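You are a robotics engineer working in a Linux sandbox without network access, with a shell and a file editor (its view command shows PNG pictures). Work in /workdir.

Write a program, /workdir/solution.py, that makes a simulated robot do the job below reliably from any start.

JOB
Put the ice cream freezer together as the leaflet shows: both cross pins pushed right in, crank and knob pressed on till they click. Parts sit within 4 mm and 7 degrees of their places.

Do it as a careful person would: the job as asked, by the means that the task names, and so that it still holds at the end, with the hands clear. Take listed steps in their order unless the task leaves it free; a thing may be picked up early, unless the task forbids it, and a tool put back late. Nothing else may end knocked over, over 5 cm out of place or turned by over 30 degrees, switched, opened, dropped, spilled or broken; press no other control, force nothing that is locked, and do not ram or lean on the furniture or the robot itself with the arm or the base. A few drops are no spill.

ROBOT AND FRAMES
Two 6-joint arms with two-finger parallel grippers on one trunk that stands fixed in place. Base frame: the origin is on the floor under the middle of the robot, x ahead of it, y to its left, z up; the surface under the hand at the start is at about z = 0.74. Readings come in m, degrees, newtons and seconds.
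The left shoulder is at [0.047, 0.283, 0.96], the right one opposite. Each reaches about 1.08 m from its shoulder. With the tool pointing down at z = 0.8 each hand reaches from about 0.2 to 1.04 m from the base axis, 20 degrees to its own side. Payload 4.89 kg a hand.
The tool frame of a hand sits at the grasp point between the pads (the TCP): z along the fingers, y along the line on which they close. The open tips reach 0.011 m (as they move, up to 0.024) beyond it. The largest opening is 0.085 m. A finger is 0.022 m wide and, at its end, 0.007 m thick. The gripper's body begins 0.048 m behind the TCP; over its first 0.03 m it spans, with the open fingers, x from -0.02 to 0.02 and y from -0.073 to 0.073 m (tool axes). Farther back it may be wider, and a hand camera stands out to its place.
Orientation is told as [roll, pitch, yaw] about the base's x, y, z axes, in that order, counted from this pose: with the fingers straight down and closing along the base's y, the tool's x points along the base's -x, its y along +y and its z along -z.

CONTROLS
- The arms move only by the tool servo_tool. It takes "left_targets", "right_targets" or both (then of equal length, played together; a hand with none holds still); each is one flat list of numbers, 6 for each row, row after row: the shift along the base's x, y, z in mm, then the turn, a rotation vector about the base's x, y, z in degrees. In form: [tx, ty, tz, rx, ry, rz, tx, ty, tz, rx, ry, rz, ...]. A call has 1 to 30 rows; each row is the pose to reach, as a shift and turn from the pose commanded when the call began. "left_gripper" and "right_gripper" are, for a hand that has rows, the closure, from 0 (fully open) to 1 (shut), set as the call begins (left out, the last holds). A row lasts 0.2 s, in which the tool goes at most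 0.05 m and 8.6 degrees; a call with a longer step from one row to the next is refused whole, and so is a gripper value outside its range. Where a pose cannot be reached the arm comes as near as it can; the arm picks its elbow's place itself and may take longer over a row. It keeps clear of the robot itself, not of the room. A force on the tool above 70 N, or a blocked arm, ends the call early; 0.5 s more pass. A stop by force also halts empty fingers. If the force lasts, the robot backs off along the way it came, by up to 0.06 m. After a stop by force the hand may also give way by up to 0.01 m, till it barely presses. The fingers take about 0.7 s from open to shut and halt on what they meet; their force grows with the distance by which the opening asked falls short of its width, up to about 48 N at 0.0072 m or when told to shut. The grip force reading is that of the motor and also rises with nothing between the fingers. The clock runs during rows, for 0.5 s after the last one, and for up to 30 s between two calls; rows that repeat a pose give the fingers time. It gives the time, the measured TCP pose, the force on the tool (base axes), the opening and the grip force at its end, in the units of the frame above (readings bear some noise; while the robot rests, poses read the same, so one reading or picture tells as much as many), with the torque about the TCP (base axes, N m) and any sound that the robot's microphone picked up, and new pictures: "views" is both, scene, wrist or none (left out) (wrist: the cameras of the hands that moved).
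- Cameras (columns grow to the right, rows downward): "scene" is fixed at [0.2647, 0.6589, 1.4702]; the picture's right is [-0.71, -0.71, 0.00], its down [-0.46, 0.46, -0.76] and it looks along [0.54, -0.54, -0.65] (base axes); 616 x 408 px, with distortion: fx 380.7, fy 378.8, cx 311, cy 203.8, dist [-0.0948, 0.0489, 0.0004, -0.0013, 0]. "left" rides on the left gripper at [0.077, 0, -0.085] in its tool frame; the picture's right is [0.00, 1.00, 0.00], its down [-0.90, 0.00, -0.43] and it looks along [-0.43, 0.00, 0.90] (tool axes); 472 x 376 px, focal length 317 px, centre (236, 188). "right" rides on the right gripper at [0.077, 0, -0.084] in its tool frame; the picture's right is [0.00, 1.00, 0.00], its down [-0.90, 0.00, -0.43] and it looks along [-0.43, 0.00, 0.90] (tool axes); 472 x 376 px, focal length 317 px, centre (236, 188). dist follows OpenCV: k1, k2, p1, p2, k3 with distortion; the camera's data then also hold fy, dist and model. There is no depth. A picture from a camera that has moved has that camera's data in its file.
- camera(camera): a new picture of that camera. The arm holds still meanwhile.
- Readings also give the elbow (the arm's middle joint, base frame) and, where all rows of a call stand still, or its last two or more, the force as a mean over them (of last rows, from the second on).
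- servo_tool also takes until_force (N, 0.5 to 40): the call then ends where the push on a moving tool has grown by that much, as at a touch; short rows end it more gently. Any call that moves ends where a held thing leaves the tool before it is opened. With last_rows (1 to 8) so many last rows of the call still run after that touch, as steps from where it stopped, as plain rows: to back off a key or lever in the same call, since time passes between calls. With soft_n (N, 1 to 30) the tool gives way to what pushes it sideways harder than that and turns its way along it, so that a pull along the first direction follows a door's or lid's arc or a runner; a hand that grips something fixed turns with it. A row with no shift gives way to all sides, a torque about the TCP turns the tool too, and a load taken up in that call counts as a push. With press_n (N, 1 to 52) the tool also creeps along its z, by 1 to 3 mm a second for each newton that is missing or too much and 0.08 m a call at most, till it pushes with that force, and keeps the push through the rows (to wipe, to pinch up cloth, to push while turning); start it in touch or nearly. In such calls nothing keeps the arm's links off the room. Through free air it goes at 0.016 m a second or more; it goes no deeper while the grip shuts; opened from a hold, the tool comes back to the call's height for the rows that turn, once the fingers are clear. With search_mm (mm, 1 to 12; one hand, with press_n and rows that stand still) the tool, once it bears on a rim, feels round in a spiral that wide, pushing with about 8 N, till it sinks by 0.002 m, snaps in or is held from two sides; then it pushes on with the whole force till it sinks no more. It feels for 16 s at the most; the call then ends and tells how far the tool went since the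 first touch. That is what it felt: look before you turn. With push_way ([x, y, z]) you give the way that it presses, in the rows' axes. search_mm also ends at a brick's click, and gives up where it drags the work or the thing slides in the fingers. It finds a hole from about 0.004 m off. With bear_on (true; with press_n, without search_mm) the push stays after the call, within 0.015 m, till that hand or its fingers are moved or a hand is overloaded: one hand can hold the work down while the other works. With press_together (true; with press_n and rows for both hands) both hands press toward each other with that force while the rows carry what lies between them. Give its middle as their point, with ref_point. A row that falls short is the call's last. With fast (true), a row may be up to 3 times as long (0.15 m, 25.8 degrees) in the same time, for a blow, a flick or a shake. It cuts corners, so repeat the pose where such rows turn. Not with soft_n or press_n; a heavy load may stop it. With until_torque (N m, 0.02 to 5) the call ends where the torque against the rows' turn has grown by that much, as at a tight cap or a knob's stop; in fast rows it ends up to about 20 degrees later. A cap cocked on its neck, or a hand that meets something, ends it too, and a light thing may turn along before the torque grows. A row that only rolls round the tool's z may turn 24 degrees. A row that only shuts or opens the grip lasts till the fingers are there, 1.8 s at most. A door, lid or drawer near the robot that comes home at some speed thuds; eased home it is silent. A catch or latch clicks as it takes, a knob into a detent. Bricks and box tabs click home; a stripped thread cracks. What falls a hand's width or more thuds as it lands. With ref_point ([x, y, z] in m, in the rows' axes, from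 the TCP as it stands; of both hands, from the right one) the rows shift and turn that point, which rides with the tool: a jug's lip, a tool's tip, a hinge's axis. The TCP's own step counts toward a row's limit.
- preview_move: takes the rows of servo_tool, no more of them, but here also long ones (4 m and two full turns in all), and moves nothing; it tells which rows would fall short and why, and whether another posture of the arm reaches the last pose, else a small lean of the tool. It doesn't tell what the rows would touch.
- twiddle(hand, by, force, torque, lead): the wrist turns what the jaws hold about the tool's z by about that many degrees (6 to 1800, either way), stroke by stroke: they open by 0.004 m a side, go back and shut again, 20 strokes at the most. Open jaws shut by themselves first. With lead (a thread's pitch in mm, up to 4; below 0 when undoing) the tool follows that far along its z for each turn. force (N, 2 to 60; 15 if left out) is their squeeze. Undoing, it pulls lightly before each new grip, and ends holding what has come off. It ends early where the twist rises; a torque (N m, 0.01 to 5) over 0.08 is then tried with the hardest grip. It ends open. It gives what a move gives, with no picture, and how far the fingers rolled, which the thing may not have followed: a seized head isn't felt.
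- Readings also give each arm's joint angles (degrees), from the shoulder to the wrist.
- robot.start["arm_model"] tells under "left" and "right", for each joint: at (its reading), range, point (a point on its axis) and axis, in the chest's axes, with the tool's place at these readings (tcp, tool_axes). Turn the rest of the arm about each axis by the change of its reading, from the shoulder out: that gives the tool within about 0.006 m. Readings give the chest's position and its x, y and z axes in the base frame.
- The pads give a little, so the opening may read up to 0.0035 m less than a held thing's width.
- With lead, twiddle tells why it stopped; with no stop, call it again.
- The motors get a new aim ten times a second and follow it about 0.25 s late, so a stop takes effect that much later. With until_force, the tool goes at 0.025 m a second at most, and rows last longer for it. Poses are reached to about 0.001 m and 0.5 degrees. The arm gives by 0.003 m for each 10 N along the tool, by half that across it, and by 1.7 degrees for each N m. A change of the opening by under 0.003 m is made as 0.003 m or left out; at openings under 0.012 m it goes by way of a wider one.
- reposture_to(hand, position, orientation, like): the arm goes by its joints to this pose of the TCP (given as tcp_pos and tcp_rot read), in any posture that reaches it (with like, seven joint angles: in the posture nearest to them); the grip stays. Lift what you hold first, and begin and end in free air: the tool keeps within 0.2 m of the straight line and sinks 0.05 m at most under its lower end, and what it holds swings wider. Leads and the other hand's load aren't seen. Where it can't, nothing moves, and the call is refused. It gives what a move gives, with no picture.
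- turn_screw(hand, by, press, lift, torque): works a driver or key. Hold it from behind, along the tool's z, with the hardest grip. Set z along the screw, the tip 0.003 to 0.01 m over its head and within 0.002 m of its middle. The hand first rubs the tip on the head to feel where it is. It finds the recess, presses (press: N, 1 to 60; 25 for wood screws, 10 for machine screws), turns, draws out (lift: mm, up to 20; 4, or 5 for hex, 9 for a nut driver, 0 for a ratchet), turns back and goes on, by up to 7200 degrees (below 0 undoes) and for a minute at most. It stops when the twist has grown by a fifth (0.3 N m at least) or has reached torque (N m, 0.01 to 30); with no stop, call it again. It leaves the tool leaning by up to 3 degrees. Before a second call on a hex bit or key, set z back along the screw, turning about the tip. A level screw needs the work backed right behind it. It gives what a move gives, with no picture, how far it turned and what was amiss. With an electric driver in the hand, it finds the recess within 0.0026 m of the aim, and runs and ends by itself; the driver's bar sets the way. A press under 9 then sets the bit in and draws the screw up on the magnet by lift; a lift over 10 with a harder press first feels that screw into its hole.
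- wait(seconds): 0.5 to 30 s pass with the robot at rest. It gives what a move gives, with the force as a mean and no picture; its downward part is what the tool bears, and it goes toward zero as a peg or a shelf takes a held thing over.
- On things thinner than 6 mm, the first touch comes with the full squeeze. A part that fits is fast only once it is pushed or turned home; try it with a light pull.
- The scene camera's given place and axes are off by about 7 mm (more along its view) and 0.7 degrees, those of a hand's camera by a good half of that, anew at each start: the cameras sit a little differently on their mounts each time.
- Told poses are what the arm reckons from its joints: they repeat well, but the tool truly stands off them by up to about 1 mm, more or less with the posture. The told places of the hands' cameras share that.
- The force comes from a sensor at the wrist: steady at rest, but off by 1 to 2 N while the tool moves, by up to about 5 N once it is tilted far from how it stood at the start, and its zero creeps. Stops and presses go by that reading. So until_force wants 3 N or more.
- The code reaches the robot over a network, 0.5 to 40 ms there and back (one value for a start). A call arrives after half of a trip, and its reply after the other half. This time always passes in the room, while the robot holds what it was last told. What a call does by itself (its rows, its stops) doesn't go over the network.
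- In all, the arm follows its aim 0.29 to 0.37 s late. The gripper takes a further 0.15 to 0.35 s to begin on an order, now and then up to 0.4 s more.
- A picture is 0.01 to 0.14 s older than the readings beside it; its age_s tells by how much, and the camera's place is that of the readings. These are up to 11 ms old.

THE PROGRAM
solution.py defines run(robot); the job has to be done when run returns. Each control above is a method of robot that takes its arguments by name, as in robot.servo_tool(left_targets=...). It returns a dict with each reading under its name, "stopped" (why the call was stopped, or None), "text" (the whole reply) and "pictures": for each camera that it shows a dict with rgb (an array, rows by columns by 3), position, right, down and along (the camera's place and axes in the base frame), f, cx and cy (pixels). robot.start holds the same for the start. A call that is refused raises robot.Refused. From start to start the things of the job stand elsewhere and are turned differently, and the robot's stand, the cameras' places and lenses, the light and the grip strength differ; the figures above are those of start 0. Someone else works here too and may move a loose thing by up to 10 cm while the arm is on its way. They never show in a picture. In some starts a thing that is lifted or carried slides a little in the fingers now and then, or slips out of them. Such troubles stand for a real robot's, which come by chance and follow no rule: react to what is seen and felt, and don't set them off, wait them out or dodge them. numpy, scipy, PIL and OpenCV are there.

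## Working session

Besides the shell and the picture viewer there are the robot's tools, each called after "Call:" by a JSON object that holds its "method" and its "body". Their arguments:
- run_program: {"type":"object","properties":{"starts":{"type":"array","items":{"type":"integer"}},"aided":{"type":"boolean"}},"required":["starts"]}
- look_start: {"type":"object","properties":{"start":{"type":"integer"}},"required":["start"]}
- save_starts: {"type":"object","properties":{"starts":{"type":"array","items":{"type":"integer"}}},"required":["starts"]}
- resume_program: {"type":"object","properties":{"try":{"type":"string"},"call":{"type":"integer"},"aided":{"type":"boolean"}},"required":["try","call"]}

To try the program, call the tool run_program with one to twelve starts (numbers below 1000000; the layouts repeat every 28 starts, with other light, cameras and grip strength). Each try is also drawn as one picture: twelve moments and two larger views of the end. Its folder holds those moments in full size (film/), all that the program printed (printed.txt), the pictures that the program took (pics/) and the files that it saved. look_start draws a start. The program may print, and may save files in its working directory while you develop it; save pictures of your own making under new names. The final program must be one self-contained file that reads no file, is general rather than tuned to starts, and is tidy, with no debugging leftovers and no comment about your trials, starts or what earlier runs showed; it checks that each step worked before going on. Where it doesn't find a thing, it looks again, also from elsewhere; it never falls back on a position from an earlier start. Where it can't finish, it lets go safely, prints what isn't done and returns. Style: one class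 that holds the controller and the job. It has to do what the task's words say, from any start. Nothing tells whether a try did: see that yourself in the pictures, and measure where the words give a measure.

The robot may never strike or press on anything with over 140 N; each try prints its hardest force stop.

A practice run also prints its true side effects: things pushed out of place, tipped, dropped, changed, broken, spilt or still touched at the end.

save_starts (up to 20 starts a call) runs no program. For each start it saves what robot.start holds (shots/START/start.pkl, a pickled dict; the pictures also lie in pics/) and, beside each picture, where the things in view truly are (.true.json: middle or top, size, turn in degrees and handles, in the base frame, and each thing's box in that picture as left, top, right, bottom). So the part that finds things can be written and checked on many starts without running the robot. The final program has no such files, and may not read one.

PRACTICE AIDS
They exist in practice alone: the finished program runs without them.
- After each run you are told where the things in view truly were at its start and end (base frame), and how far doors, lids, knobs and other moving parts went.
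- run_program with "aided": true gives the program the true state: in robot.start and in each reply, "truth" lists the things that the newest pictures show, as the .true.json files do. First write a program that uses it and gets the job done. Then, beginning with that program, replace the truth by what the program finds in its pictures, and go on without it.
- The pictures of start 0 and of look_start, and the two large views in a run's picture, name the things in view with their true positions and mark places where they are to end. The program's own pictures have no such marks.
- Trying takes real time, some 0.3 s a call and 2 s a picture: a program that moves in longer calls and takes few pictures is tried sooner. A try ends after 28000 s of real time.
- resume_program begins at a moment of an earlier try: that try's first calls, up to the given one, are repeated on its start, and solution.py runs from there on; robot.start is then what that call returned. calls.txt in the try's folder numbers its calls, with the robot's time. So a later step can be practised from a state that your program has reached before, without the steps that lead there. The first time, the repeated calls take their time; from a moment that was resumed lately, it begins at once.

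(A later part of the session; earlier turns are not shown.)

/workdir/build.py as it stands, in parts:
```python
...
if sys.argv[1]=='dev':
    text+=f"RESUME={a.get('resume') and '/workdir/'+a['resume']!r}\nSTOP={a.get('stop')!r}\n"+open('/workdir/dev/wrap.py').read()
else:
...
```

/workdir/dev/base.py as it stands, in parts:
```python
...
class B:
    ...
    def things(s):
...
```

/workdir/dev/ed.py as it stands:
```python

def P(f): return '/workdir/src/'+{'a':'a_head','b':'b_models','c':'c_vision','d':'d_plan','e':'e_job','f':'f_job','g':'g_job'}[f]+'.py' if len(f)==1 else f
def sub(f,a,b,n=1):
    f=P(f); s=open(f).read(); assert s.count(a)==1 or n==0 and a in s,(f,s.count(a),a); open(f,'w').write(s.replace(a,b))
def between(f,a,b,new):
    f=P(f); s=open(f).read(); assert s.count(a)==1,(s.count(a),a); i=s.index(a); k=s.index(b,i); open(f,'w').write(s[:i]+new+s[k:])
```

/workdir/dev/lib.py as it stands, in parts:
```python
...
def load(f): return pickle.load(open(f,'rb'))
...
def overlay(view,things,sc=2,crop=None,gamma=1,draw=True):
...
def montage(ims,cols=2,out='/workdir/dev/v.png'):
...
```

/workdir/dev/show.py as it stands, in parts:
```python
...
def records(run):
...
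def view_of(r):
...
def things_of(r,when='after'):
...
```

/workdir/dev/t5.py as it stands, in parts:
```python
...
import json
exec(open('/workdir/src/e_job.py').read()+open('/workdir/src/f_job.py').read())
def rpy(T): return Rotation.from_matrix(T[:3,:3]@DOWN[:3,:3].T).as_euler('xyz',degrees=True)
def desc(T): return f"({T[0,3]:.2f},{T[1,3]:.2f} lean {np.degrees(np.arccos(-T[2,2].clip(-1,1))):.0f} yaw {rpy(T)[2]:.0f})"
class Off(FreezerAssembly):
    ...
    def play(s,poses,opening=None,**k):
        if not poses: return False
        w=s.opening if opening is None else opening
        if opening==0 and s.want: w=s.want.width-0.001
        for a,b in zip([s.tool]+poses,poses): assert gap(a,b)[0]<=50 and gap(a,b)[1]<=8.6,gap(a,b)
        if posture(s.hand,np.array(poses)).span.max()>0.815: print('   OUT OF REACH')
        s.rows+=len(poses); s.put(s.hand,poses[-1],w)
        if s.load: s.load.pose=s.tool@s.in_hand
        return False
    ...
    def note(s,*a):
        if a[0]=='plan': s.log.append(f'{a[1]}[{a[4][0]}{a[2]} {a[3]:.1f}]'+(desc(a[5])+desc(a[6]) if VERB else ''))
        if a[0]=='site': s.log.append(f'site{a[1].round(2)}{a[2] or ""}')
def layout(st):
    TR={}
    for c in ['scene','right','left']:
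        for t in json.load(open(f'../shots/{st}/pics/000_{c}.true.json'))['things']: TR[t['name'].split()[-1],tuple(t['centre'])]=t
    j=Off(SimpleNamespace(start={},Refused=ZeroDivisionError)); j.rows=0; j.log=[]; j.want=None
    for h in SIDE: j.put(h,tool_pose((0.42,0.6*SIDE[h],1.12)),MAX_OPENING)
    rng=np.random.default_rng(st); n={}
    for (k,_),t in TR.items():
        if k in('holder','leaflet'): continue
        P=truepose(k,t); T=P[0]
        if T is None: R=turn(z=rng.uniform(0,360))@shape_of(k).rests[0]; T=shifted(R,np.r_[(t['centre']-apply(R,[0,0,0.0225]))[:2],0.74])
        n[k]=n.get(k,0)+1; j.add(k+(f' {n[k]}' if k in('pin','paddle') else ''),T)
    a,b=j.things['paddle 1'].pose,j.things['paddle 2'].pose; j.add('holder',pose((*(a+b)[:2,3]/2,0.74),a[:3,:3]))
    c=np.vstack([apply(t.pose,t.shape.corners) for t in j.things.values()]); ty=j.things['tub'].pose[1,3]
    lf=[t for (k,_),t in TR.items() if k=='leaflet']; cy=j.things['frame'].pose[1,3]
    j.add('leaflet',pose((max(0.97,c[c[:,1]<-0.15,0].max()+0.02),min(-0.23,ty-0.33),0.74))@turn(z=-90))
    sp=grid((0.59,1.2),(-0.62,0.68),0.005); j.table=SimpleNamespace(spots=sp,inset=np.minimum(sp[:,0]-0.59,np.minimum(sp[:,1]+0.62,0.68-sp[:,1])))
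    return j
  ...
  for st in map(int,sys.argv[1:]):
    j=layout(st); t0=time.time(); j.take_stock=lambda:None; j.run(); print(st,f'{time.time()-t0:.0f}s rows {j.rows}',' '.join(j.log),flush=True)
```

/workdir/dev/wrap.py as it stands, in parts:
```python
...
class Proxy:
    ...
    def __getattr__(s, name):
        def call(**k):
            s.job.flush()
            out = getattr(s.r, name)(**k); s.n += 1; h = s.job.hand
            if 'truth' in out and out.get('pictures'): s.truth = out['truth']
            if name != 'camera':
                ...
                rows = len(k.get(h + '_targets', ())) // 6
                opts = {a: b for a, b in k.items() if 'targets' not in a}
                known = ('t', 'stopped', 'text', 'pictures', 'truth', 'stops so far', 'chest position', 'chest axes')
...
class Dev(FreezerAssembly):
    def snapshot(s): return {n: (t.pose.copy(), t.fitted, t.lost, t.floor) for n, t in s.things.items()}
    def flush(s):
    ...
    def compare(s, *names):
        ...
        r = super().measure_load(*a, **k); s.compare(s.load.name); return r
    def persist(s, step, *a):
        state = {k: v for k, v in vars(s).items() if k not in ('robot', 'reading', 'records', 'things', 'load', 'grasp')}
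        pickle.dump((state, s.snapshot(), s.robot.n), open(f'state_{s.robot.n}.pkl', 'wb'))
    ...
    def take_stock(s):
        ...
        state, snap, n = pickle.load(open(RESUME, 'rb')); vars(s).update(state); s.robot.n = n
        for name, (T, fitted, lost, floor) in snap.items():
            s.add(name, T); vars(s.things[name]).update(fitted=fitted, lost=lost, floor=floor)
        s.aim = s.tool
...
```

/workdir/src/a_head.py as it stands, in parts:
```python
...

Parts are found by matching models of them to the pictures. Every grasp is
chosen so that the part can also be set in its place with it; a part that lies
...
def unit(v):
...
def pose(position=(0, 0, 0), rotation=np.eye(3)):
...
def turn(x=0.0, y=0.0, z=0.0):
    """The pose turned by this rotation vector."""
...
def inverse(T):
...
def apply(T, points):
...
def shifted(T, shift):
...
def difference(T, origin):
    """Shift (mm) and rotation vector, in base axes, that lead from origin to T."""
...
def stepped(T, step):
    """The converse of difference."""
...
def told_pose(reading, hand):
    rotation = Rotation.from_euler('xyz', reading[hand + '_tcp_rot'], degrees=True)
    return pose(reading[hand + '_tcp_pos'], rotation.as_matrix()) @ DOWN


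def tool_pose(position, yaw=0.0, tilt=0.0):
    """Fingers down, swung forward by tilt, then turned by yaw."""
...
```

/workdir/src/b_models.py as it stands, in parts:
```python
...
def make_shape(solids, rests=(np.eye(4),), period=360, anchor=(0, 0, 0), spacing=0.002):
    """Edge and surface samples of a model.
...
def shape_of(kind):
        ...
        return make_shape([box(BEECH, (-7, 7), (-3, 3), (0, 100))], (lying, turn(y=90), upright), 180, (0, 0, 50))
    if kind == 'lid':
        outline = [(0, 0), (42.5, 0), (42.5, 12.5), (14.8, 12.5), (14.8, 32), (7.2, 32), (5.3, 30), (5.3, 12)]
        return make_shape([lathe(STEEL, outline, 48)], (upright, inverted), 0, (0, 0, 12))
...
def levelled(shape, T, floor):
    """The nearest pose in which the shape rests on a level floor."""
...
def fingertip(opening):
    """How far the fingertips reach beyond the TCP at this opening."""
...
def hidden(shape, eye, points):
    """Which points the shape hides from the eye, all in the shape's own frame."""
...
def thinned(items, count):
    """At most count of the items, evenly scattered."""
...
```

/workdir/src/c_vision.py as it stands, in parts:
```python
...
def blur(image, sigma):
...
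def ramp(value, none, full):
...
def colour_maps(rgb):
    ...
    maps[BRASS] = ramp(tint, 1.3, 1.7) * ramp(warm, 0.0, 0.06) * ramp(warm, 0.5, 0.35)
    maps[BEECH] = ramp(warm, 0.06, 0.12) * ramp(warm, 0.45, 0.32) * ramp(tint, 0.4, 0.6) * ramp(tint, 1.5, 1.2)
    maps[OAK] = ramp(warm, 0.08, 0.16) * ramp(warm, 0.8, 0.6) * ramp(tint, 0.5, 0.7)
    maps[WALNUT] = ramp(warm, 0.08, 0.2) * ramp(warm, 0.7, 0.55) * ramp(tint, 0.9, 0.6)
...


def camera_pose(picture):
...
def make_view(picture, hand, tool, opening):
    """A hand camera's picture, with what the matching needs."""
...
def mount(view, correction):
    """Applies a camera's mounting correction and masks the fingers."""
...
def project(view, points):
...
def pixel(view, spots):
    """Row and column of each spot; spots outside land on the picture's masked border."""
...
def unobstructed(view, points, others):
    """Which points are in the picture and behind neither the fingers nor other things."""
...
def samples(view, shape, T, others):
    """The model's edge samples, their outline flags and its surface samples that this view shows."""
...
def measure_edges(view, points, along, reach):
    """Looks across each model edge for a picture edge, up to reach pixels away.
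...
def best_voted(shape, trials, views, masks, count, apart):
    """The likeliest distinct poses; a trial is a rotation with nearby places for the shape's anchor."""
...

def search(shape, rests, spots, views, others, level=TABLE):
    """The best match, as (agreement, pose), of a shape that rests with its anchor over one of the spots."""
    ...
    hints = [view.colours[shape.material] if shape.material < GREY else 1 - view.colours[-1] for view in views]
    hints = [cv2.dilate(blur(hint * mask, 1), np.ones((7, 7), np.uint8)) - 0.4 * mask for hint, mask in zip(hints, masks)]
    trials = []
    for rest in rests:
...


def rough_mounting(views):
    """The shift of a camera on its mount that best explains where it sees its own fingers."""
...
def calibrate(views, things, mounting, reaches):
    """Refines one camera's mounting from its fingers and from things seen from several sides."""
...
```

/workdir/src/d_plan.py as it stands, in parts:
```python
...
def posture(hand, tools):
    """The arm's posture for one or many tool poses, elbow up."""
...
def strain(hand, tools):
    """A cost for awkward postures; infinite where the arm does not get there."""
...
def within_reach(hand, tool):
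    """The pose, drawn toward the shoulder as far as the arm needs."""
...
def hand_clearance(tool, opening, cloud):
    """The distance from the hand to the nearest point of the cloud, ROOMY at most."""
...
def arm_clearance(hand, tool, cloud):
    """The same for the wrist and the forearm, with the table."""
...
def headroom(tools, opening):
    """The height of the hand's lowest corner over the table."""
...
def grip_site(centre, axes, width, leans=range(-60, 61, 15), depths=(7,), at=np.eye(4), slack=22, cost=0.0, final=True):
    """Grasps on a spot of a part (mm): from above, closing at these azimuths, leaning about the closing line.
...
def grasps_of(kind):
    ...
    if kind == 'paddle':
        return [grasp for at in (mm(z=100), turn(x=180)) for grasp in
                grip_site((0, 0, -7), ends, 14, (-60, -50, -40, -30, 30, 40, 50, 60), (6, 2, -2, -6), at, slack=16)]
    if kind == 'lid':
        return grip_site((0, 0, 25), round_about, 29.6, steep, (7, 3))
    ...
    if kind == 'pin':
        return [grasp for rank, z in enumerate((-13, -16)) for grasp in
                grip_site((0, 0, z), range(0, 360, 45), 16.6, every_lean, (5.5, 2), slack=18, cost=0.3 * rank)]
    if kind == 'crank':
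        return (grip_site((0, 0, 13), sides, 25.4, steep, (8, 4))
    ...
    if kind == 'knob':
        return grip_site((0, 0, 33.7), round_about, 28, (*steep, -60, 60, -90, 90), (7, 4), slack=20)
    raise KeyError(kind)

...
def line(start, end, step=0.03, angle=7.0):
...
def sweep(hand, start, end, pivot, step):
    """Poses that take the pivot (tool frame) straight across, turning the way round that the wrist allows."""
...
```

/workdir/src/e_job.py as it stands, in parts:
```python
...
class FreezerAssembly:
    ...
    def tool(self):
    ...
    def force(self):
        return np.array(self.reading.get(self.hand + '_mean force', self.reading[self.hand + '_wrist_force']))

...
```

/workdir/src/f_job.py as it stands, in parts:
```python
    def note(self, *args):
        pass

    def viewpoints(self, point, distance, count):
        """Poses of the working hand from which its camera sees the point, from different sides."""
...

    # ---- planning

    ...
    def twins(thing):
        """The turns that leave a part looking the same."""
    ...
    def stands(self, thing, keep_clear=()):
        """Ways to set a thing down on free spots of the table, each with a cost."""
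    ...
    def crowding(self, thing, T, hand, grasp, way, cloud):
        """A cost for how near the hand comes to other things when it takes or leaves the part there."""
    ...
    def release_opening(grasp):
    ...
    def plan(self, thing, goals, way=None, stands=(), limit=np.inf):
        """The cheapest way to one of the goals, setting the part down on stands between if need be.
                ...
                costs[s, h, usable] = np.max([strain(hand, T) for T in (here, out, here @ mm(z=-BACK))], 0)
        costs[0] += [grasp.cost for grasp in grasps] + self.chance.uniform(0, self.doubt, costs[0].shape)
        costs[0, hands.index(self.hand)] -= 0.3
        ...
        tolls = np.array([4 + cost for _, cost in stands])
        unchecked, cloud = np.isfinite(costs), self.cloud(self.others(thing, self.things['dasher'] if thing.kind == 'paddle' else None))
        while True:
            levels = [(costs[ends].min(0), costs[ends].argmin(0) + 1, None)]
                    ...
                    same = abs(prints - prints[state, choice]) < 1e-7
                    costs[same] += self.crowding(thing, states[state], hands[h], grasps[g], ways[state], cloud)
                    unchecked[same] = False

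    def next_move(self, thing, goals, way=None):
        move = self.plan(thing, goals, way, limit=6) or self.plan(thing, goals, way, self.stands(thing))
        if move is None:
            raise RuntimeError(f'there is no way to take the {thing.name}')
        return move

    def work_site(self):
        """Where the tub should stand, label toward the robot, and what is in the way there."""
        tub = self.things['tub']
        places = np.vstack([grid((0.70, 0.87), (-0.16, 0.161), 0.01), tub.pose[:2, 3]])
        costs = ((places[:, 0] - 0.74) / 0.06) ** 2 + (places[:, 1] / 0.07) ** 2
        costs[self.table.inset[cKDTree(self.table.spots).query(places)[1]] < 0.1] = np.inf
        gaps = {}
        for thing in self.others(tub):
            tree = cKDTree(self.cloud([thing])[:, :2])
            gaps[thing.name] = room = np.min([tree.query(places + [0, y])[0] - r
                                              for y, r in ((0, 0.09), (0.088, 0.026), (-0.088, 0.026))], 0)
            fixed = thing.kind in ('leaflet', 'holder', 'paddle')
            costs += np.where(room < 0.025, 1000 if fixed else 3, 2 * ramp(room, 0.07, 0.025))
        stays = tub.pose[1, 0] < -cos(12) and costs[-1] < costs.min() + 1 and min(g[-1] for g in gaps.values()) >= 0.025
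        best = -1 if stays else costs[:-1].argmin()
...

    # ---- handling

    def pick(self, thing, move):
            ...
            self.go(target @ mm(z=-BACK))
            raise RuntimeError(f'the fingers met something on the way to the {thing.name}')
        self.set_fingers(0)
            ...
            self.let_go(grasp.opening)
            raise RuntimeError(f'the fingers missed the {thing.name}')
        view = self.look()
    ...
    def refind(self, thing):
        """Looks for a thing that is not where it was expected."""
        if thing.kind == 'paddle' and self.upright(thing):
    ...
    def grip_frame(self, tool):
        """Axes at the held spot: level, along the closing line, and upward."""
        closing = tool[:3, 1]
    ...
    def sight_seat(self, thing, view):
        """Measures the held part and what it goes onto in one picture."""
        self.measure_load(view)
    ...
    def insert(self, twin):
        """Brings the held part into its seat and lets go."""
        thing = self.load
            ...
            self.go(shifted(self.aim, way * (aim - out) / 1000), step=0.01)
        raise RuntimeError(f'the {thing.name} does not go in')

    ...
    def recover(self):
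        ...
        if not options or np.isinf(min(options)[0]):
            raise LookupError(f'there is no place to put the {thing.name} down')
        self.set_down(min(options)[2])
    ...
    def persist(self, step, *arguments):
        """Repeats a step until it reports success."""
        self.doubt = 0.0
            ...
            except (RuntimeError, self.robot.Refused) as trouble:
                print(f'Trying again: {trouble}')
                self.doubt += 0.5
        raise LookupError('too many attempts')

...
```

```bash
cd /workdir; for f in runs/018_start2 runs/019_start3 runs/019_start5; do grep -B3 -A6 "slipped" $f/log.txt | grep -E "left the|slipped|seek|load" | cut -c1-130; done; grep -h "seek" runs/01[89]_start*/log.txt | grep -v "seek tub" | cut -c1-70; grep -h -A1 "insert paddle" runs/019_start{1,3,5,7,8}/log.txt | wc -l;  for s in 1 3 5 7 8; do grep -B1 -E "===== install" runs/019_start$s/log.txt | grep track | cut -d' ' -f3-20 | sed 's/\[.*\] |/|/' | cut -c1-62 ; done | sort
```

```text
113 load lid 0.76 [0.6 -0.1 -0.1 -0.0 0.1 -0.3] | err [1.2 -0.1 -1.4] y112 t0 z769
   [114] l23  p 738.1 274.4 1016.5 r 0 0 5 F 1 1 0 w0.0  the held thing left the tool {'heard': 'thud', 'stopped in row 11 (left h
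114 !!!! RuntimeError('the lid slipped out')
119 seek lid 0.81 <721 346 739 lean0 yaw-180>
   [164] l5  p 671.7 -66.4 797.8 r 0 -0 -73 F 0 -1 -1 w0.0  the held thing left the tool 
164 !!!! RuntimeError('the pin 1 slipped out')
169 seek pin 1 0.82 <650 -78 748 lean90 yaw-171>
142 load frame 0.96 0.96  | err [-0.2 0.6 0.5] y102 t0 z770
   [143] r30  p 911.9 -316.3 996.2 r 0 0 -78 F 0 0 -0 w14.0  the held thing left the tool {'heard': 'thud'}
143 !!!! RuntimeError('the frame slipped out')
148 seek frame 0.89 <929 -311 739 lean0 yaw-76>
119 seek lid 0.81 <721 346 739 lean0 yaw-180>
61 seek can 0.67 <768 279 739 lean0 yaw179>
86 seek dasher 0.83 <958 139 740 lean0 yaw-76>
256 seek pin 1 0.87 <837 -233 748 lean90 yaw-77>
289 seek pin 2 0.84 <743 -204 748 lean90 yaw-107>
169 seek pin 1 0.82 <650 -78 748 lean90 yaw-171>
133 seek paddle 1 0.47 <775 137 743 lean90 yaw123>
154 seek paddle 1 0.42 <700 98 743 lean90 yaw-179>
175 seek paddle 1 0.48 <900 329 743 lean90 yaw-85>
148 seek frame 0.89 <929 -311 739 lean0 yaw-76>
269 seek crank 0.80 <754 -260 740 lean0 yaw46>
38
can 0.75 1.00 | err [0.6 -0.2 -0.5] y120 t0 z754
can 0.83 1.00 | err [-0.5 0.1 -0.1] y37 t0 z754
can 0.91 1.01 | err [1.2 1.7 0.6] y123 t0 z754
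can 0.93 1.00 | err [0.1 0.7 -0.3] y-46 t0 z754
can 0.94 1.01 | err [-1.1 -0.4 0.4] y165 t0 z754
crank 0.78 1.00 | err [0.8 -0.4 -0.8] y-95 t0 z923
crank 0.79 1.00 | err [0.3 -0.1 -0.2] y-90 t0 z923
dasher 0.71 0.58 | err [0.8 0.1 -0.2] y90 t0 z758
dasher 0.74 0.67 | err [-0.4 0.6 -0.4] y-90 t0 z758
dasher 0.75 0.59 | err [0.4 0.4 -0.5] y90 t0 z758
dasher 0.80 0.52 | err [0.8 0.8 0.1] y90 t0 z758
dasher 0.81 0.70 | err [0.2 -0.1 -0.2] y-90 t0 z758
frame 0.53 0.89 | err [-0.0 0.4 -1.1] y-90 t0 z898
frame 0.57 0.87 | err [0.8 -0.4 -0.5] y-90 t0 z898
frame 0.92 0.81 | err [1.3 0.1 1.1] y90 t0 z898
frame 0.93 0.87 | err [0.1 0.2 -0.1] y-90 t0 z898
frame 0.95 0.80 | err [-1.0 0.0 0.4] y90 t0 z898
lid 0.75 0.79 | err [-0.5 -0.1 -0.7] y-166 t1 z862
lid 0.78 0.84 | err [1.2 -0.6 -2.0] y-149 t0 z863
lid 0.90 0.86 | err [0.3 0.1 -0.7] y-166 t0 z862
lid 0.92 0.86 | err [-0.5 -0.2 -1.0] y-76 t0 z862
lid 0.94 0.86 | err [1.0 1.1 -1.4] y-75 t0 z864
paddle 1 0.33 0.32 | err [0.5 -0.9 47.7] y-90 t0 z763
paddle 1 0.44 0.33 | err [5.0 0.9 0.2] y-91 t0 z763
paddle 1 0.47 0.30 | err [2.4 0.1 -0.1] y-92 t0 z763
paddle 1 0.48 0.28 | err [5.5 0.4 -0.5] y-93 t0 z763
paddle 1 0.53 0.31 | err [2.7 -1.0 -0.2] y-88 t1 z763
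paddle 2 0.38 0.33 | err [2.3 0.9 48.1] y-88 t0 z763
paddle 2 0.42 0.39 | err [4.9 0.4 0.2] y-90 t1 z763
paddle 2 0.51 0.22 | err [0.7 0.2 -0.5] y-94 t1 z763
paddle 2 0.52 0.31 | err [1.5 0.8 -0.3] y-87 t2 z763
paddle 2 0.74 0.28 | err [0.6 1.4 -0.1] y-93 t2 z763
pin 1 0.93 0.57 | err [-1.4 1.6 -0.0] y86 t178 z897
pin 1 0.94 0.37 | err [0.6 -0.1 -0.1] y-90 t2 z896
pin 1 0.94 0.65 | err [-1.1 3.0 0.1] y80 t135 z893
pin 1 0.99 0.66 | err [-0.9 -0.4 0.5] y-90 t2 z897
pin 2 0.94 0.66 | err [-0.2 0.2 -0.3] y-90 t2 z897
pin 2 0.96 0.65 | err [-1.3 1.3 -0.3] y87 t135 z893
pin 2 0.97 0.65 | err [0.7 1.5 -0.2] y-96 t2 z897
pin 2 1.00 0.65 | err [-1.0 -0.6 0.3] y-89 t2 z897
```

```bash
cd /workdir; sed -n '/^12[0-9] /,/^134 /p' runs/019_start4/log.txt | grep -v "^   \[" | cut -c1-120 | tail -9; for s in 1 3 5; do grep -B1 -E "===== install (paddle 2|lid)" runs/019_start$s/log.txt | grep track | cut -d' ' -f1 | tr '\n' ' '; done; cd dev; cat > m.py <<'EOF'
# m.py run:call[r|b] ... [crop=name:size sc= cols=]
from show import *
o=dict(x.split('=') for x in sys.argv[1:] if '=' in x); ims=[]
for a in [x for x in sys.argv[1:] if '=' not in x]:
    run,c,*cr=a.split(':'); R=records(run); mode='raw' if c.endswith('r') else 'before' if c.endswith('b') else 'after'
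    r=R[int(c.rstrip('rb'))]; v=view_of(r); th=things_of(r,'after' if mode=='raw' else mode); crop=None; L=list(th.values())
    if cr or 'crop' in o:
        n,size=cr or o['crop'].split(':'); n=n.replace('_',' '); L.sort(key=lambda t:t.name!=n); crop=(int(size),int(size))
    ims.append(overlay(v,L,float(o.get('sc',1.2)),crop,float(o.get('gamma',0.8)),mode!='raw'))
montage(ims,min(len(ims),int(o.get('cols',3))))
EOF
```

```text
123 load paddle 1 0.41 0.50 [-2.2 -0.2 -7.2 -0.2 3.9 -0.5] | err [2.3 -2.7 -5.7] y30 t91 z780
124 set [0.4 0.4 -3.7 0.1 -0.2 0.0] [0.4 -4.1 -0.3]
127 track paddle 1 0.42 1.00 [-3.3 1.8 -0.1 -0.0 -0.1 -1.9] | err [0.2 -0.4 -0.1] y29 t90 z740
127 plan paddle 1 0 6.39 left <676 369 769 lean30 yaw118> <755 27 871 lean60 yaw2>
129 track paddle 1 0.34 1.00 [-0.5 -1.5 0.1 0.0 0.0 -0.8] | err [0.2 -0.4 -0.1] y29 t90 z740
133 seek paddle 1 0.47 <775 137 743 lean90 yaw123>
154 seek paddle 1 0.42 <700 98 743 lean90 yaw-179>
175 seek paddle 1 0.48 <900 329 743 lean90 yaw-85>
175 !!!! LookupError('the paddle 1 is nowhere in sight')
122 140 92 110 96 114 
```

```bash
cd /workdir/dev; OMP_NUM_THREADS=1 python m.py 019_start4:129r 019_start4:131r 019_start0:153r 019_start1:122r 019_start3:110r 019_start5:114r
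```

```text
(no output)
```

View /workdir/dev/v.png

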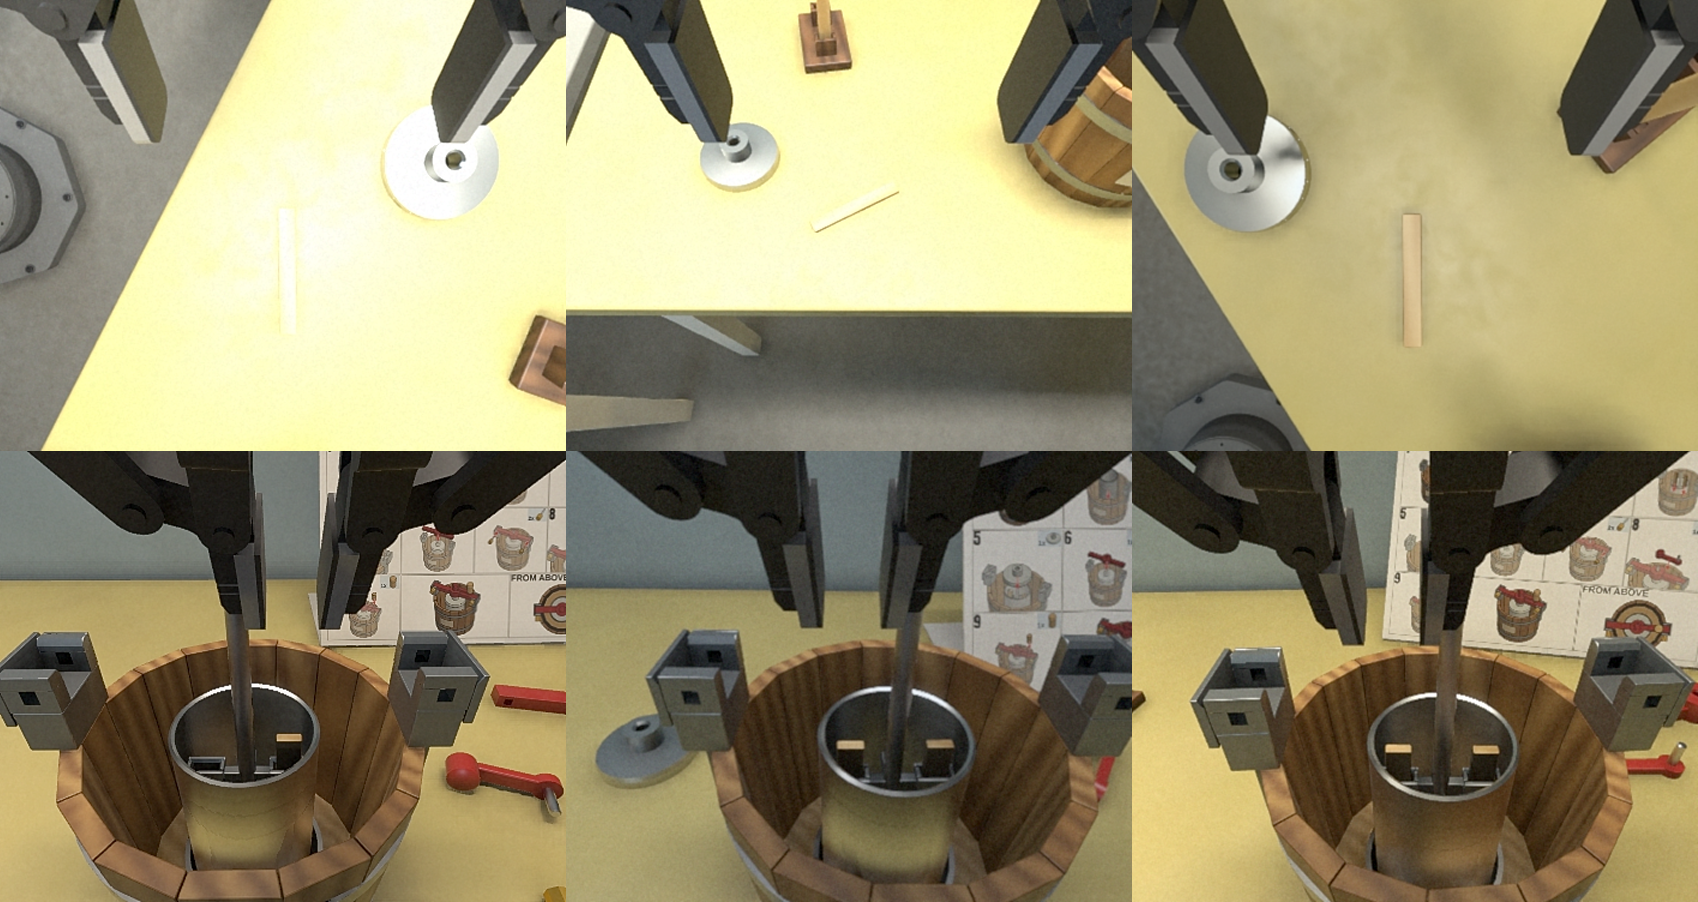

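```bash
cd /workdir/dev; grep -h "track paddle 1" ../runs/019_start6/log.txt | tail -2 | cut -c1-110; cat > t6.py <<'EOF'
from show import *
for run,c in [('019_start4',129),('019_start4',127),('019_start0',153),('019_start0',155),('019_start0',151)]+[('019_start6',int(sys.argv[1]))]:
    r=records(run)[c]; v=view_of(r); th=things_of(r); t=th.get('paddle 1') or things_of(r,'before')['paddle 1']
    e,o,s=samples(v,t.shape,t.pose,[]); s=s[t.shape.skin_normal[s]@t.pose[2,:3]>.7]; px=pixel(v,project(v,apply(t.pose,t.shape.skin[s])))
    sm=blur(v.rgb,.8); L=np.log(sm+12); warm=L[...,0]-L[...,1]; cold=L[...,2]-L[...,1]; y=(abs(warm-.08)<.12)&(cold<-.28)&(cold>-.9)&(sm[...,1]>60)
    _,ln,off,st=measure_edges(v,apply(t.pose,t.shape.edge[e]),t.shape.along[e]@t.pose[:3,:3].T,3)
    print(run,c,np.median(sm[px],0),'table',np.median(sm[y],0),'warm',np.median(warm[px])-np.median(warm[y]),'tint',np.median(cold[px])/np.median(cold[y]),'beech',v.colours[BEECH][px].mean(),'floor',round(v.floor,2),'st',np.percentile(st,[25,50,75]),'off',np.percentile(abs(off),[25,50,75]))
EOF
OMP_NUM_THREADS=1 python t6.py $(grep -h "track paddle 1" ../runs/019_start6/log.txt | tail -1 | cut -d' ' -f1)
```

```text
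229 track paddle 1 0.55 1.00 [0.1 -1.0 -0.1 -0.0 0.0 -0.0] | err [-0.8 0.3 -0.1] y0 t90 z740
229 track paddle 1 0.53 2.00 [-0.1 -0.3 -0.0 -0.0 -0.0 -0.1] | err [-0.8 0.0 -0.2] y0 t90 z740
019_start4 129 [254.45  254.472 229.806] table [254.202 254.153 176.945] warm -0.00017881393 tint 0.2857809 beech 0.0 floor 0.17 st [0.699 1.    1.   ] off [0.677 1.114 1.71 ]
019_start4 127 [254.498 254.298 218.864] table [254.156 254.089 173.525] warm -0.00023961067 tint 0.40453535 beech 0.0 floor 0.17 st [1. 1. 1.] off [0.307 0.579 1.168]
019_start0 153 [207.25  178.867 128.237] table [183.455 168.325 103.895] warm 0.06286883 tint 0.7049654 beech 0.13334839 floor 0.15 st [1. 1. 1.] off [0.122 0.363 0.832]
019_start0 155 [200.297 170.789 119.323] table [179.018 164.039  99.526] warm 0.068146944 tint 0.74265546 beech 0.23417026 floor 0.14 st [1. 1. 1.] off [0.118 0.475 0.893]
019_start0 151 [216.443 183.345 120.979] table [192.507 175.246 103.034] warm 0.070857525 tint 0.80317605 beech 0.28192788 floor 0.15 st [1. 1. 1.] off [0.126 0.487 0.902]
019_start6 229 [212.174 176.786 129.713] table [198.879 176.306 110.707] warm 0.06176114 tint 0.7067664 beech 0.14238784 floor 0.13 st [1. 1. 1.] off [0.195 0.463 0.92 ]
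```

```bash
cd /workdir/dev; cat > off.py <<'EOF'
# offline stub of the robot with perfect perception
from lib import *
import json
exec(''.join(open(f).read() for f in sorted(glob.glob('/workdir/src/[e-z]_*.py'))))
def rpy(T): return Rotation.from_matrix(T[:3,:3]@DOWN[:3,:3].T).as_euler('xyz',degrees=True)
def desc(T): return f"({T[0,3]:.2f},{T[1,3]:.2f} lean {np.degrees(np.arccos(-T[2,2].clip(-1,1))):.0f} yaw {rpy(T)[2]:.0f})"
VERB=os.environ.get('V')
class Off(FreezerAssembly):
    def __init__(s):
        st={'pictures':{h:dict(right=[1,0,0],down=[0,1,0],along=[0,0,1],position=[0,0,0]) for h in SIDE}}
        s.reading=st
        for h in SIDE: s.put(h,tool_pose((0.42,0.6*SIDE[h],1.12)),MAX_OPENING)
        super().__init__(SimpleNamespace(start=st,Refused=ZeroDivisionError)); s.rows=0; s.log=[]; s.want=None
    def put(s,h,T,w): s.reading.update({h+'_tcp_pos':T[:3,3],h+'_tcp_rot':rpy(T),h+'_width':w,h+'_wrist_force':[0,0,0],'stopped':None})
    def play(s,poses,opening=None,**k):
        if not poses: return False
        w=s.opening if opening is None else opening
        if opening==0 and s.want: w=s.want.width-0.0007
        for a,b in zip([s.aim]+poses,poses): assert gap(a,b)[0]<=50 and gap(a,b)[1]<=8.6,gap(a,b)
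        if posture(s.hand,np.array(poses)).span.max()>0.814: s.log.append('OUT OF REACH')
        s.rows+=len(poses); s.put(s.hand,poses[-1],w); s.aim=poses[-1]
        if 'press_n' in k: s.clicked=True
        if s.load: s.load.pose=s.tool@s.in_hand
        return False
    def look(s): return SimpleNamespace(tool=s.aim,camera=s.aim@mm(77,0,-85)@turn(y=-25.5))
    def review(s,*a): pass
    def survey(s,*a): return []
    def track(s,*a,**k): return True
    def find_label(s,*a): return True
    def standing_out(s,*a): return 0.0
    def measure_load(s,*a): pass
    def take_stock(s): pass
    def pick(s,t,m,*a,**k): s.want=m.grasp; r=super().pick(t,m,*a,**k); s.want=None; return r
    def note(s,*a):
        if a[0]=='plan': s.log.append(f'{a[1]}[{a[4][0]}{a[2]} {a[3]:.1f}]'+(desc(a[5])+desc(a[6]) if VERB else ''))
        if a[0]=='site': s.log.append(f'site{a[1].round(2)}{a[2] or ""}')
def fit(shape,T,*a,**k): return T
def agreement(*a): return 1,1
def from_state(f):
    state,snap,n=load(f); j=Off(); j.table=state['table']
    for name,(T,fitted,lost,floor,*_) in snap.items(): j.add(name,T); vars(j.things[name]).update(fitted=fitted,lost=lost,floor=floor)
    return j
EOF
cat > t7.py <<'EOF'
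from off import *
j=from_state('../runs/019_start8/state_158.pkl'); t=j.things['pin 1']
for n,q in j.things.items(): print(n,(q.pose[:3,3]*1000).round(),q.pose[:3,2].round(2))
seat,way=j.seat(t); print('to stand',j.plan(t,j.stands(t)) is not None)
S=j.stands(t); p=t.pose; t.pose=S[0][0]; print('from stand',j.plan(t,[(seat@w,0) for w in j.twins(t)],way,S) is not None, j.log)
EOF
OMP_NUM_THREADS=1 python t7.py
```

```text
tub [811.  70. 740.] [ 0. -0.  1.]
leaflet [1008. -191.  740.] [ 0. -0.  1.]
can [810.  70. 753.] [ 0. -0.  1.]
lid [811.  70. 861.] [-0. -0.  1.]
frame [811.  70. 898.] [-0. -0.  1.]
holder [983. 397. 739.] [0. 0. 1.]
paddle 1 [813.  93. 763.] [-0. -0.  1.]
paddle 2 [814.  47. 763.] [-0. -0.  1.]
dasher [811.  70. 757.] [-0.  0.  1.]
crank [ 825. -113.  752.] [ 0.03 -1.    0.  ]
pin 1 [667.  14. 748.] [-0.45  0.89  0.  ]
pin 2 [ 713. -162.  748.] [0.51 0.86 0.  ]
knob [ 854. -350.  750.] [-0.94  0.33  0.09]
to stand False
from stand True ['pin 1[l0 2.9]']
```

```bash
cd /workdir; cp -r src src_019; python - <<'EOF'
import sys; sys.path.insert(0,'dev')
from ed import *
# ---- models
sub('b',"""    if kind == 'lid':
        outline""","""    if kind == 'paddle ends':
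        return make_shape([box(BEECH, (-6.7, 6.7), (-2.7, 2.7), z) for z in ((0, 0.5), (99.5, 100))], spacing=0.001)
    if kind == 'lid':
        outline""")
# ---- vision
sub('c',"""    maps[BEECH] = ramp(warm, 0.06, 0.12) * ramp(warm, 0.45, 0.32) * ramp(tint, 0.4, 0.6) * ramp(tint, 1.5, 1.2)
""","""    maps[BEECH] = np.where(smooth[..., 0] > 248, ramp(tint, 0.85, 0.6) * ramp(tint, 0.0, 0.15),
                           ramp(warm + 0.12 * ramp(tint, 1, 0), 0.06, 0.1) * ramp(warm, 0.45, 0.32)
                           * ramp(tint, 0.4, 0.6) * ramp(tint, 1.5, 1.2))
""")
sub('c',"""def search(shape, rests, spots, views, others, level=TABLE):""",'''def better_match(shape, T, trials, views, others, spread, frame=None):
    """T, unless the pictures clearly favour one of the trials."""
    score, amount = agreement(shape, T, views, others)
    for guess in best_voted(shape, trials, views, [view.free for view in views], 3, 0.003):
        guess = fit(shape, guess, views, others, spread, frame, (9, 5, 2.5))
        better, seen = agreement(shape, guess, views, others)
        if better > max(score + 0.08, 0.45) and seen > max(0.1, 0.5 * amount):
            T, score = guess, better
    return T


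def search(shape, rests, spots, views, others, level=TABLE):''')
sub('c',"""    hints = [cv2.dilate(blur(hint * mask, 1), np.ones((7, 7), np.uint8)) - 0.4 * mask for hint, mask in zip(hints, masks)]
""","""    around = np.ones((7, 7), np.uint8)
    if shape.radius > 0.12:
        spots, around = spots[(np.round(spots / 0.005) % 2 == 0).all(1)], np.ones((61, 61), np.uint8)
    hints = [cv2.dilate(blur(hint * mask, 1), around) - 0.4 * mask for hint, mask in zip(hints, masks)]
""")
# ---- grasps
sub('d',"""        return [grasp for at in (mm(z=100), turn(x=180)) for grasp in
                grip_site((0, 0, -7), ends, 14, (-60, -50, -40, -30, 30, 40, 50, 60), (6, 2, -2, -6), at, slack=16)]
""","""        return [grasp for end, side, lean in product((mm(z=100), turn(x=180)), ends, (30, 40, 50, 60))
                for spot, depth, cost in (((0, 0, -7), 6, 0), ((0, 1.4 - 11 * cos(lean), -9 - 11 * sin(lean)), 0, 2))
                for grasp in grip_site(spot, [0], 14, [lean], [depth], end @ turn(z=side), slack=16, cost=cost)
                + grip_site(spot, [180], 14, [-lean], [depth], end @ turn(z=side), slack=16, cost=cost)]
""")
sub('d',"""        return [grasp for rank, z in enumerate((-13, -16)) for grasp in
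                grip_site((0, 0, z), range(0, 360, 45), 16.6, every_lean, (5.5, 2), slack=18, cost=0.3 * rank)]
""","""        return ([grasp for rank, z in enumerate((-13, -16)) for grasp in
                 grip_site((0, 0, z), range(0, 360, 45), 16.6, every_lean, (5.5, 2), slack=18, cost=0.3 * rank)]
                + grip_site((0, 9, 0), sides, 58, every_lean, (5.5, 3), turn(x=90), slack=14, cost=2, final=False))
""")
sub('d',"""        return grip_site((0, 0, 33.7), round_about, 28, (*steep, -60, 60, -90, 90), (7, 4), slack=20)
""","""        return (grip_site((0, 0, 33.7), round_about, 28, (*steep, -60, 60, -90, 90), (7, 4), slack=20)
                + grip_site((0, 22.5, 0), sides, 45, every_lean, (6,), turn(x=90), slack=14, cost=2, final=False))
""")
EOF
cat > src/e_job.py <<'EOF'
# ---------------------------------------------------------------- the job

ORDER = ('can', 'dasher', 'paddle 1', 'paddle 2', 'lid', 'frame', 'pin 1', 'pin 2', 'crank', 'knob')
SURVEY = ((0.60, 0.45, 1.08, 0, 10), (0.58, 0.27, 1.04, -20, 15), (0.60, 0.08, 1.08, 0, 10),
          (0.76, 0.02, 1.05, 70, 0), (0.78, 0.45, 1.05, -75, 0))
SECOND_SURVEY = ((0.70, 0.35, 1.10, 30, 10), (0.75, 0.10, 1.08, -40, 5), (0.55, 0.0, 1.12, 20, 15),
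                 (0.80, 0.30, 1.04, 110, 0), (0.65, 0.60, 1.10, -40, 5))
FOUND, SEEN = 0.55, 0.42
BACK, LIFT = 60, 0.03

# How far (mm, degrees) a fit may stray: on the table, in a seat, under closing fingers, sliding in them.
LOOSE = np.array([10, 10, 0.2, 0.2, 0.2, 10])
SEATED = np.array([1, 1, 0.2, 0.1, 0.1, 3])
GRIPPED = np.array([1.5, 0.2, 0.2, 0.3, 0.3, 3])
SLID = np.array([1, 0.3, 4, 1, 1, 2])

# For each part, in mm out of its seat: where it hovers, is aimed, is steered to and is far enough in to let go.
FITTINGS = {'can': (150, 60, -2, 4), 'dasher': (145, 122, -2, 4), 'paddle': (135, 87, 48, 62), 'lid': (108, 86, -2, 4),
            'frame': (72, 50, -2, 4), 'pin': (50, 42, -2, 3), 'crank': (48, 25, -1, 8), 'knob': (52, 30, -1, 8)}
GOES_ON = {'dasher': 'can', 'paddle': 'dasher', 'lid': 'dasher', 'frame': 'dasher', 'crank': 'frame', 'knob': 'crank'}
TURNS_FREELY, CLICKS = ('dasher', 'crank'), ('crank', 'knob')


def grid(x, y, step):
    return np.array(list(product(np.arange(*x, step), np.arange(*y, step))))


class FreezerAssembly:
    """The controller and the job.

    A step that goes wrong raises RuntimeError and is tried afresh; LookupError ends the job.
    """

    def __init__(self, robot):
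        self.robot = robot
        self.reading = robot.start
        self.lens = {hand: inverse(told_pose(robot.start, hand)) @ camera_pose(robot.start['pictures'][hand])
                     for hand in SIDE}
        self.mounting = {hand: np.eye(4) for hand in SIDE}
        self.hand = 'right'
        self.aim = self.tool
        self.load = self.in_hand = self.grasp = self.origin = None
        self.things = {}
        self.table = None
        self.chance = np.random.default_rng(0)
        self.setbacks = 0
        self.clicked = False

    # ---- moving

    @property
    def tool(self):
        return told_pose(self.reading, self.hand)

    @property
    def opening(self):
        return float(np.clip(self.reading[self.hand + '_width'], 0, MAX_OPENING))

    def listen(self, reply):
        self.clicked |= 'snap' in reply.get('heard', '')
        return reply

    def play(self, poses, opening=None, **options):
        """Runs the poses as rows. Returns whether a touch that was asked for ended them."""
        while poses:
            rows = [difference(T, self.aim) for T in poses[:30]]
            count = next((k for k, row in enumerate(rows) if np.linalg.norm(row[3:]) > 160), len(rows))
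            call = {self.hand + '_targets': np.ravel(rows[:count]).tolist(), **options}
            if opening is not None:
                call[self.hand + '_gripper'] = float(np.clip(1 - opening / MAX_OPENING, 0, 1))
            self.reading = self.listen(self.robot.servo_tool(**call))
            stop = self.reading['stopped'] or ''
            error = difference(self.tool, poses[count - 1])
            if any('out of reach' in key for key in self.reading) and np.linalg.norm(error[:3]) > 3:
                stop += ' the arm fell short'
            astray = stop or {'soft_n', 'press_n'} & set(options) or (gap(self.tool, poses[count - 1]) > (1.5, 1)).any()
            self.aim = stepped(poses[count - 1], error if astray else 0.2 * error)
            if self.load:
                self.load.pose = self.tool @ self.in_hand
            if 'as was asked' in stop:
                return True
            if 'left the tool' in stop and self.load:
                self.check_hold()
            elif stop and 'left the tool' not in stop:
                raise RuntimeError(stop.strip())
            poses, opening = line(self.aim, poses[-1]) if stop else poses[count:], None
        return False

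    def go(self, *targets, step=0.02, **options):
        stops = [self.aim, *targets]
        return self.play([T for a, b in zip(stops, stops[1:]) for T in line(a, b, step)] + stops[-1:], **options)

    def set_fingers(self, opening):
        self.play([self.aim] * 4, opening)

    def others(self, *these):
        return [thing for thing in self.things.values() if all(thing is not this for this in these) and not thing.lost]

    @staticmethod
    def cloud(things):
        return np.vstack([np.zeros((0, 3))] + [apply(thing.pose, thing.shape.cloud) for thing in things])

    def route(self, target, opening):
        """The lowest clear way up, across and down to the target, leg by leg."""
        start, hand = self.aim, self.hand
        cloud = self.cloud(self.others(self.load))
        pivot = apply(self.in_hand, self.load.shape.middle) if self.load else np.zeros(3)
        step = 0.045 if not self.load else 0.015 if self.load.name == 'tub' else 0.03
        if self.load:
            tree, load = cKDTree(cloud), apply(self.in_hand, thinned(self.load.shape.cloud, 1500))

        def room(T):
            nearest = min(hand_clearance(T, opening, cloud), arm_clearance(hand, T, cloud), headroom(T, opening))
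            if self.load:
                points = apply(T, load)
                nearest = min(nearest, points[:, 2].min() - TABLE, tree.query(points, distance_upper_bound=ROOMY)[0].min())
            return nearest

        def margin(T):
            if np.linalg.norm((T - start)[:3, 3]) < 0.025 and ends[0][1] < 0.001:
                return -1
            return min(0.015, *(max(0.0005, least) + 0.2 * np.linalg.norm((T - end)[:2, 3]) for end, least in ends))

        ends = [(T, 0.7 * room(T) - 0.001) for T in (start, target)]
        heights = [apply(T, pivot)[2] for T in (start, target)]
        far = np.linalg.norm((target - start)[:2, 3]) > 0.06
        lowest = max(*heights, TABLE + 0.24 if far and not self.load else 0)
        for rise, detour in product((0, 0.02, 0.04, 0.07, 0.1, 0.14, 0.2), (False, True)):
            stops = [within_reach(hand, shifted(T, UP * (lowest + rise - z))) for T, z in zip((start, target), heights)]
            if detour:
                middle = (stops[0] + stops[1])[:3, 3] / 2
                stops.insert(1, within_reach(hand, tool_pose(middle)))
            stops = [start, *stops, target]
            legs = [(a, sweep(hand, a, b, pivot, step)) for a, b in zip(stops, stops[1:]) if gap(a, b).max() > 0.1]
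            if any(leg is None for _, leg in legs) or (detour and self.load and rise < 0.1):
                continue
            legs = [list(zip([first] + leg, leg + leg[-1:])) for first, leg in legs]
            if all(room(T) >= margin(T) for leg in legs for a, b in leg for T in line(a, b, 0.02)):
                return [[T for a, b in leg for T in line(a, b, 0.048, 8.2)] for leg in legs]
        raise RuntimeError('no clear way there')

    def travel(self, target, opening=None):
        """Goes to the target on a clear way, feeling for anything unforeseen on the way down."""
        legs = self.route(target, max(self.opening, opening or 0)) or [[target]]
        top = legs[-2][-1] if len(legs) > 1 else self.aim
        shift = (target - top)[:3, 3]
        descent = legs.pop() if -shift[2] > max(0.01, np.linalg.norm(shift[:2])) and target[2, 3] < TABLE + 0.3 else []
        self.play(sum(legs, []), opening)
        if self.play(descent, opening, until_force=12):
            self.go(top)
            self.review([self.look()])
            raise RuntimeError('something was in the way')

    def park(self):
        self.travel(tool_pose((0.42, 0.6 * SIDE[self.hand], 1.12)), MAX_OPENING)

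    def use(self, hand):
        if hand != self.hand:
            self.park()
            self.hand = hand
            self.aim = self.tool

    # ---- looking

    def look(self):
        picture = self.listen(self.robot.camera(camera=self.hand))['pictures'][self.hand]
        view = make_view(picture, self.hand, camera_pose(picture) @ inverse(self.lens[self.hand]), self.opening)
        mount(view, self.mounting[self.hand])
        return view

    def survey(self, stations):
        views = []
        for hand in sorted(SIDE, key=lambda name: name != self.hand):
            self.use(hand)
            for x, y, z, yaw, tilt in stations:
                self.travel(tool_pose((x, y * SIDE[hand], z), yaw * SIDE[hand], tilt), MAX_OPENING)
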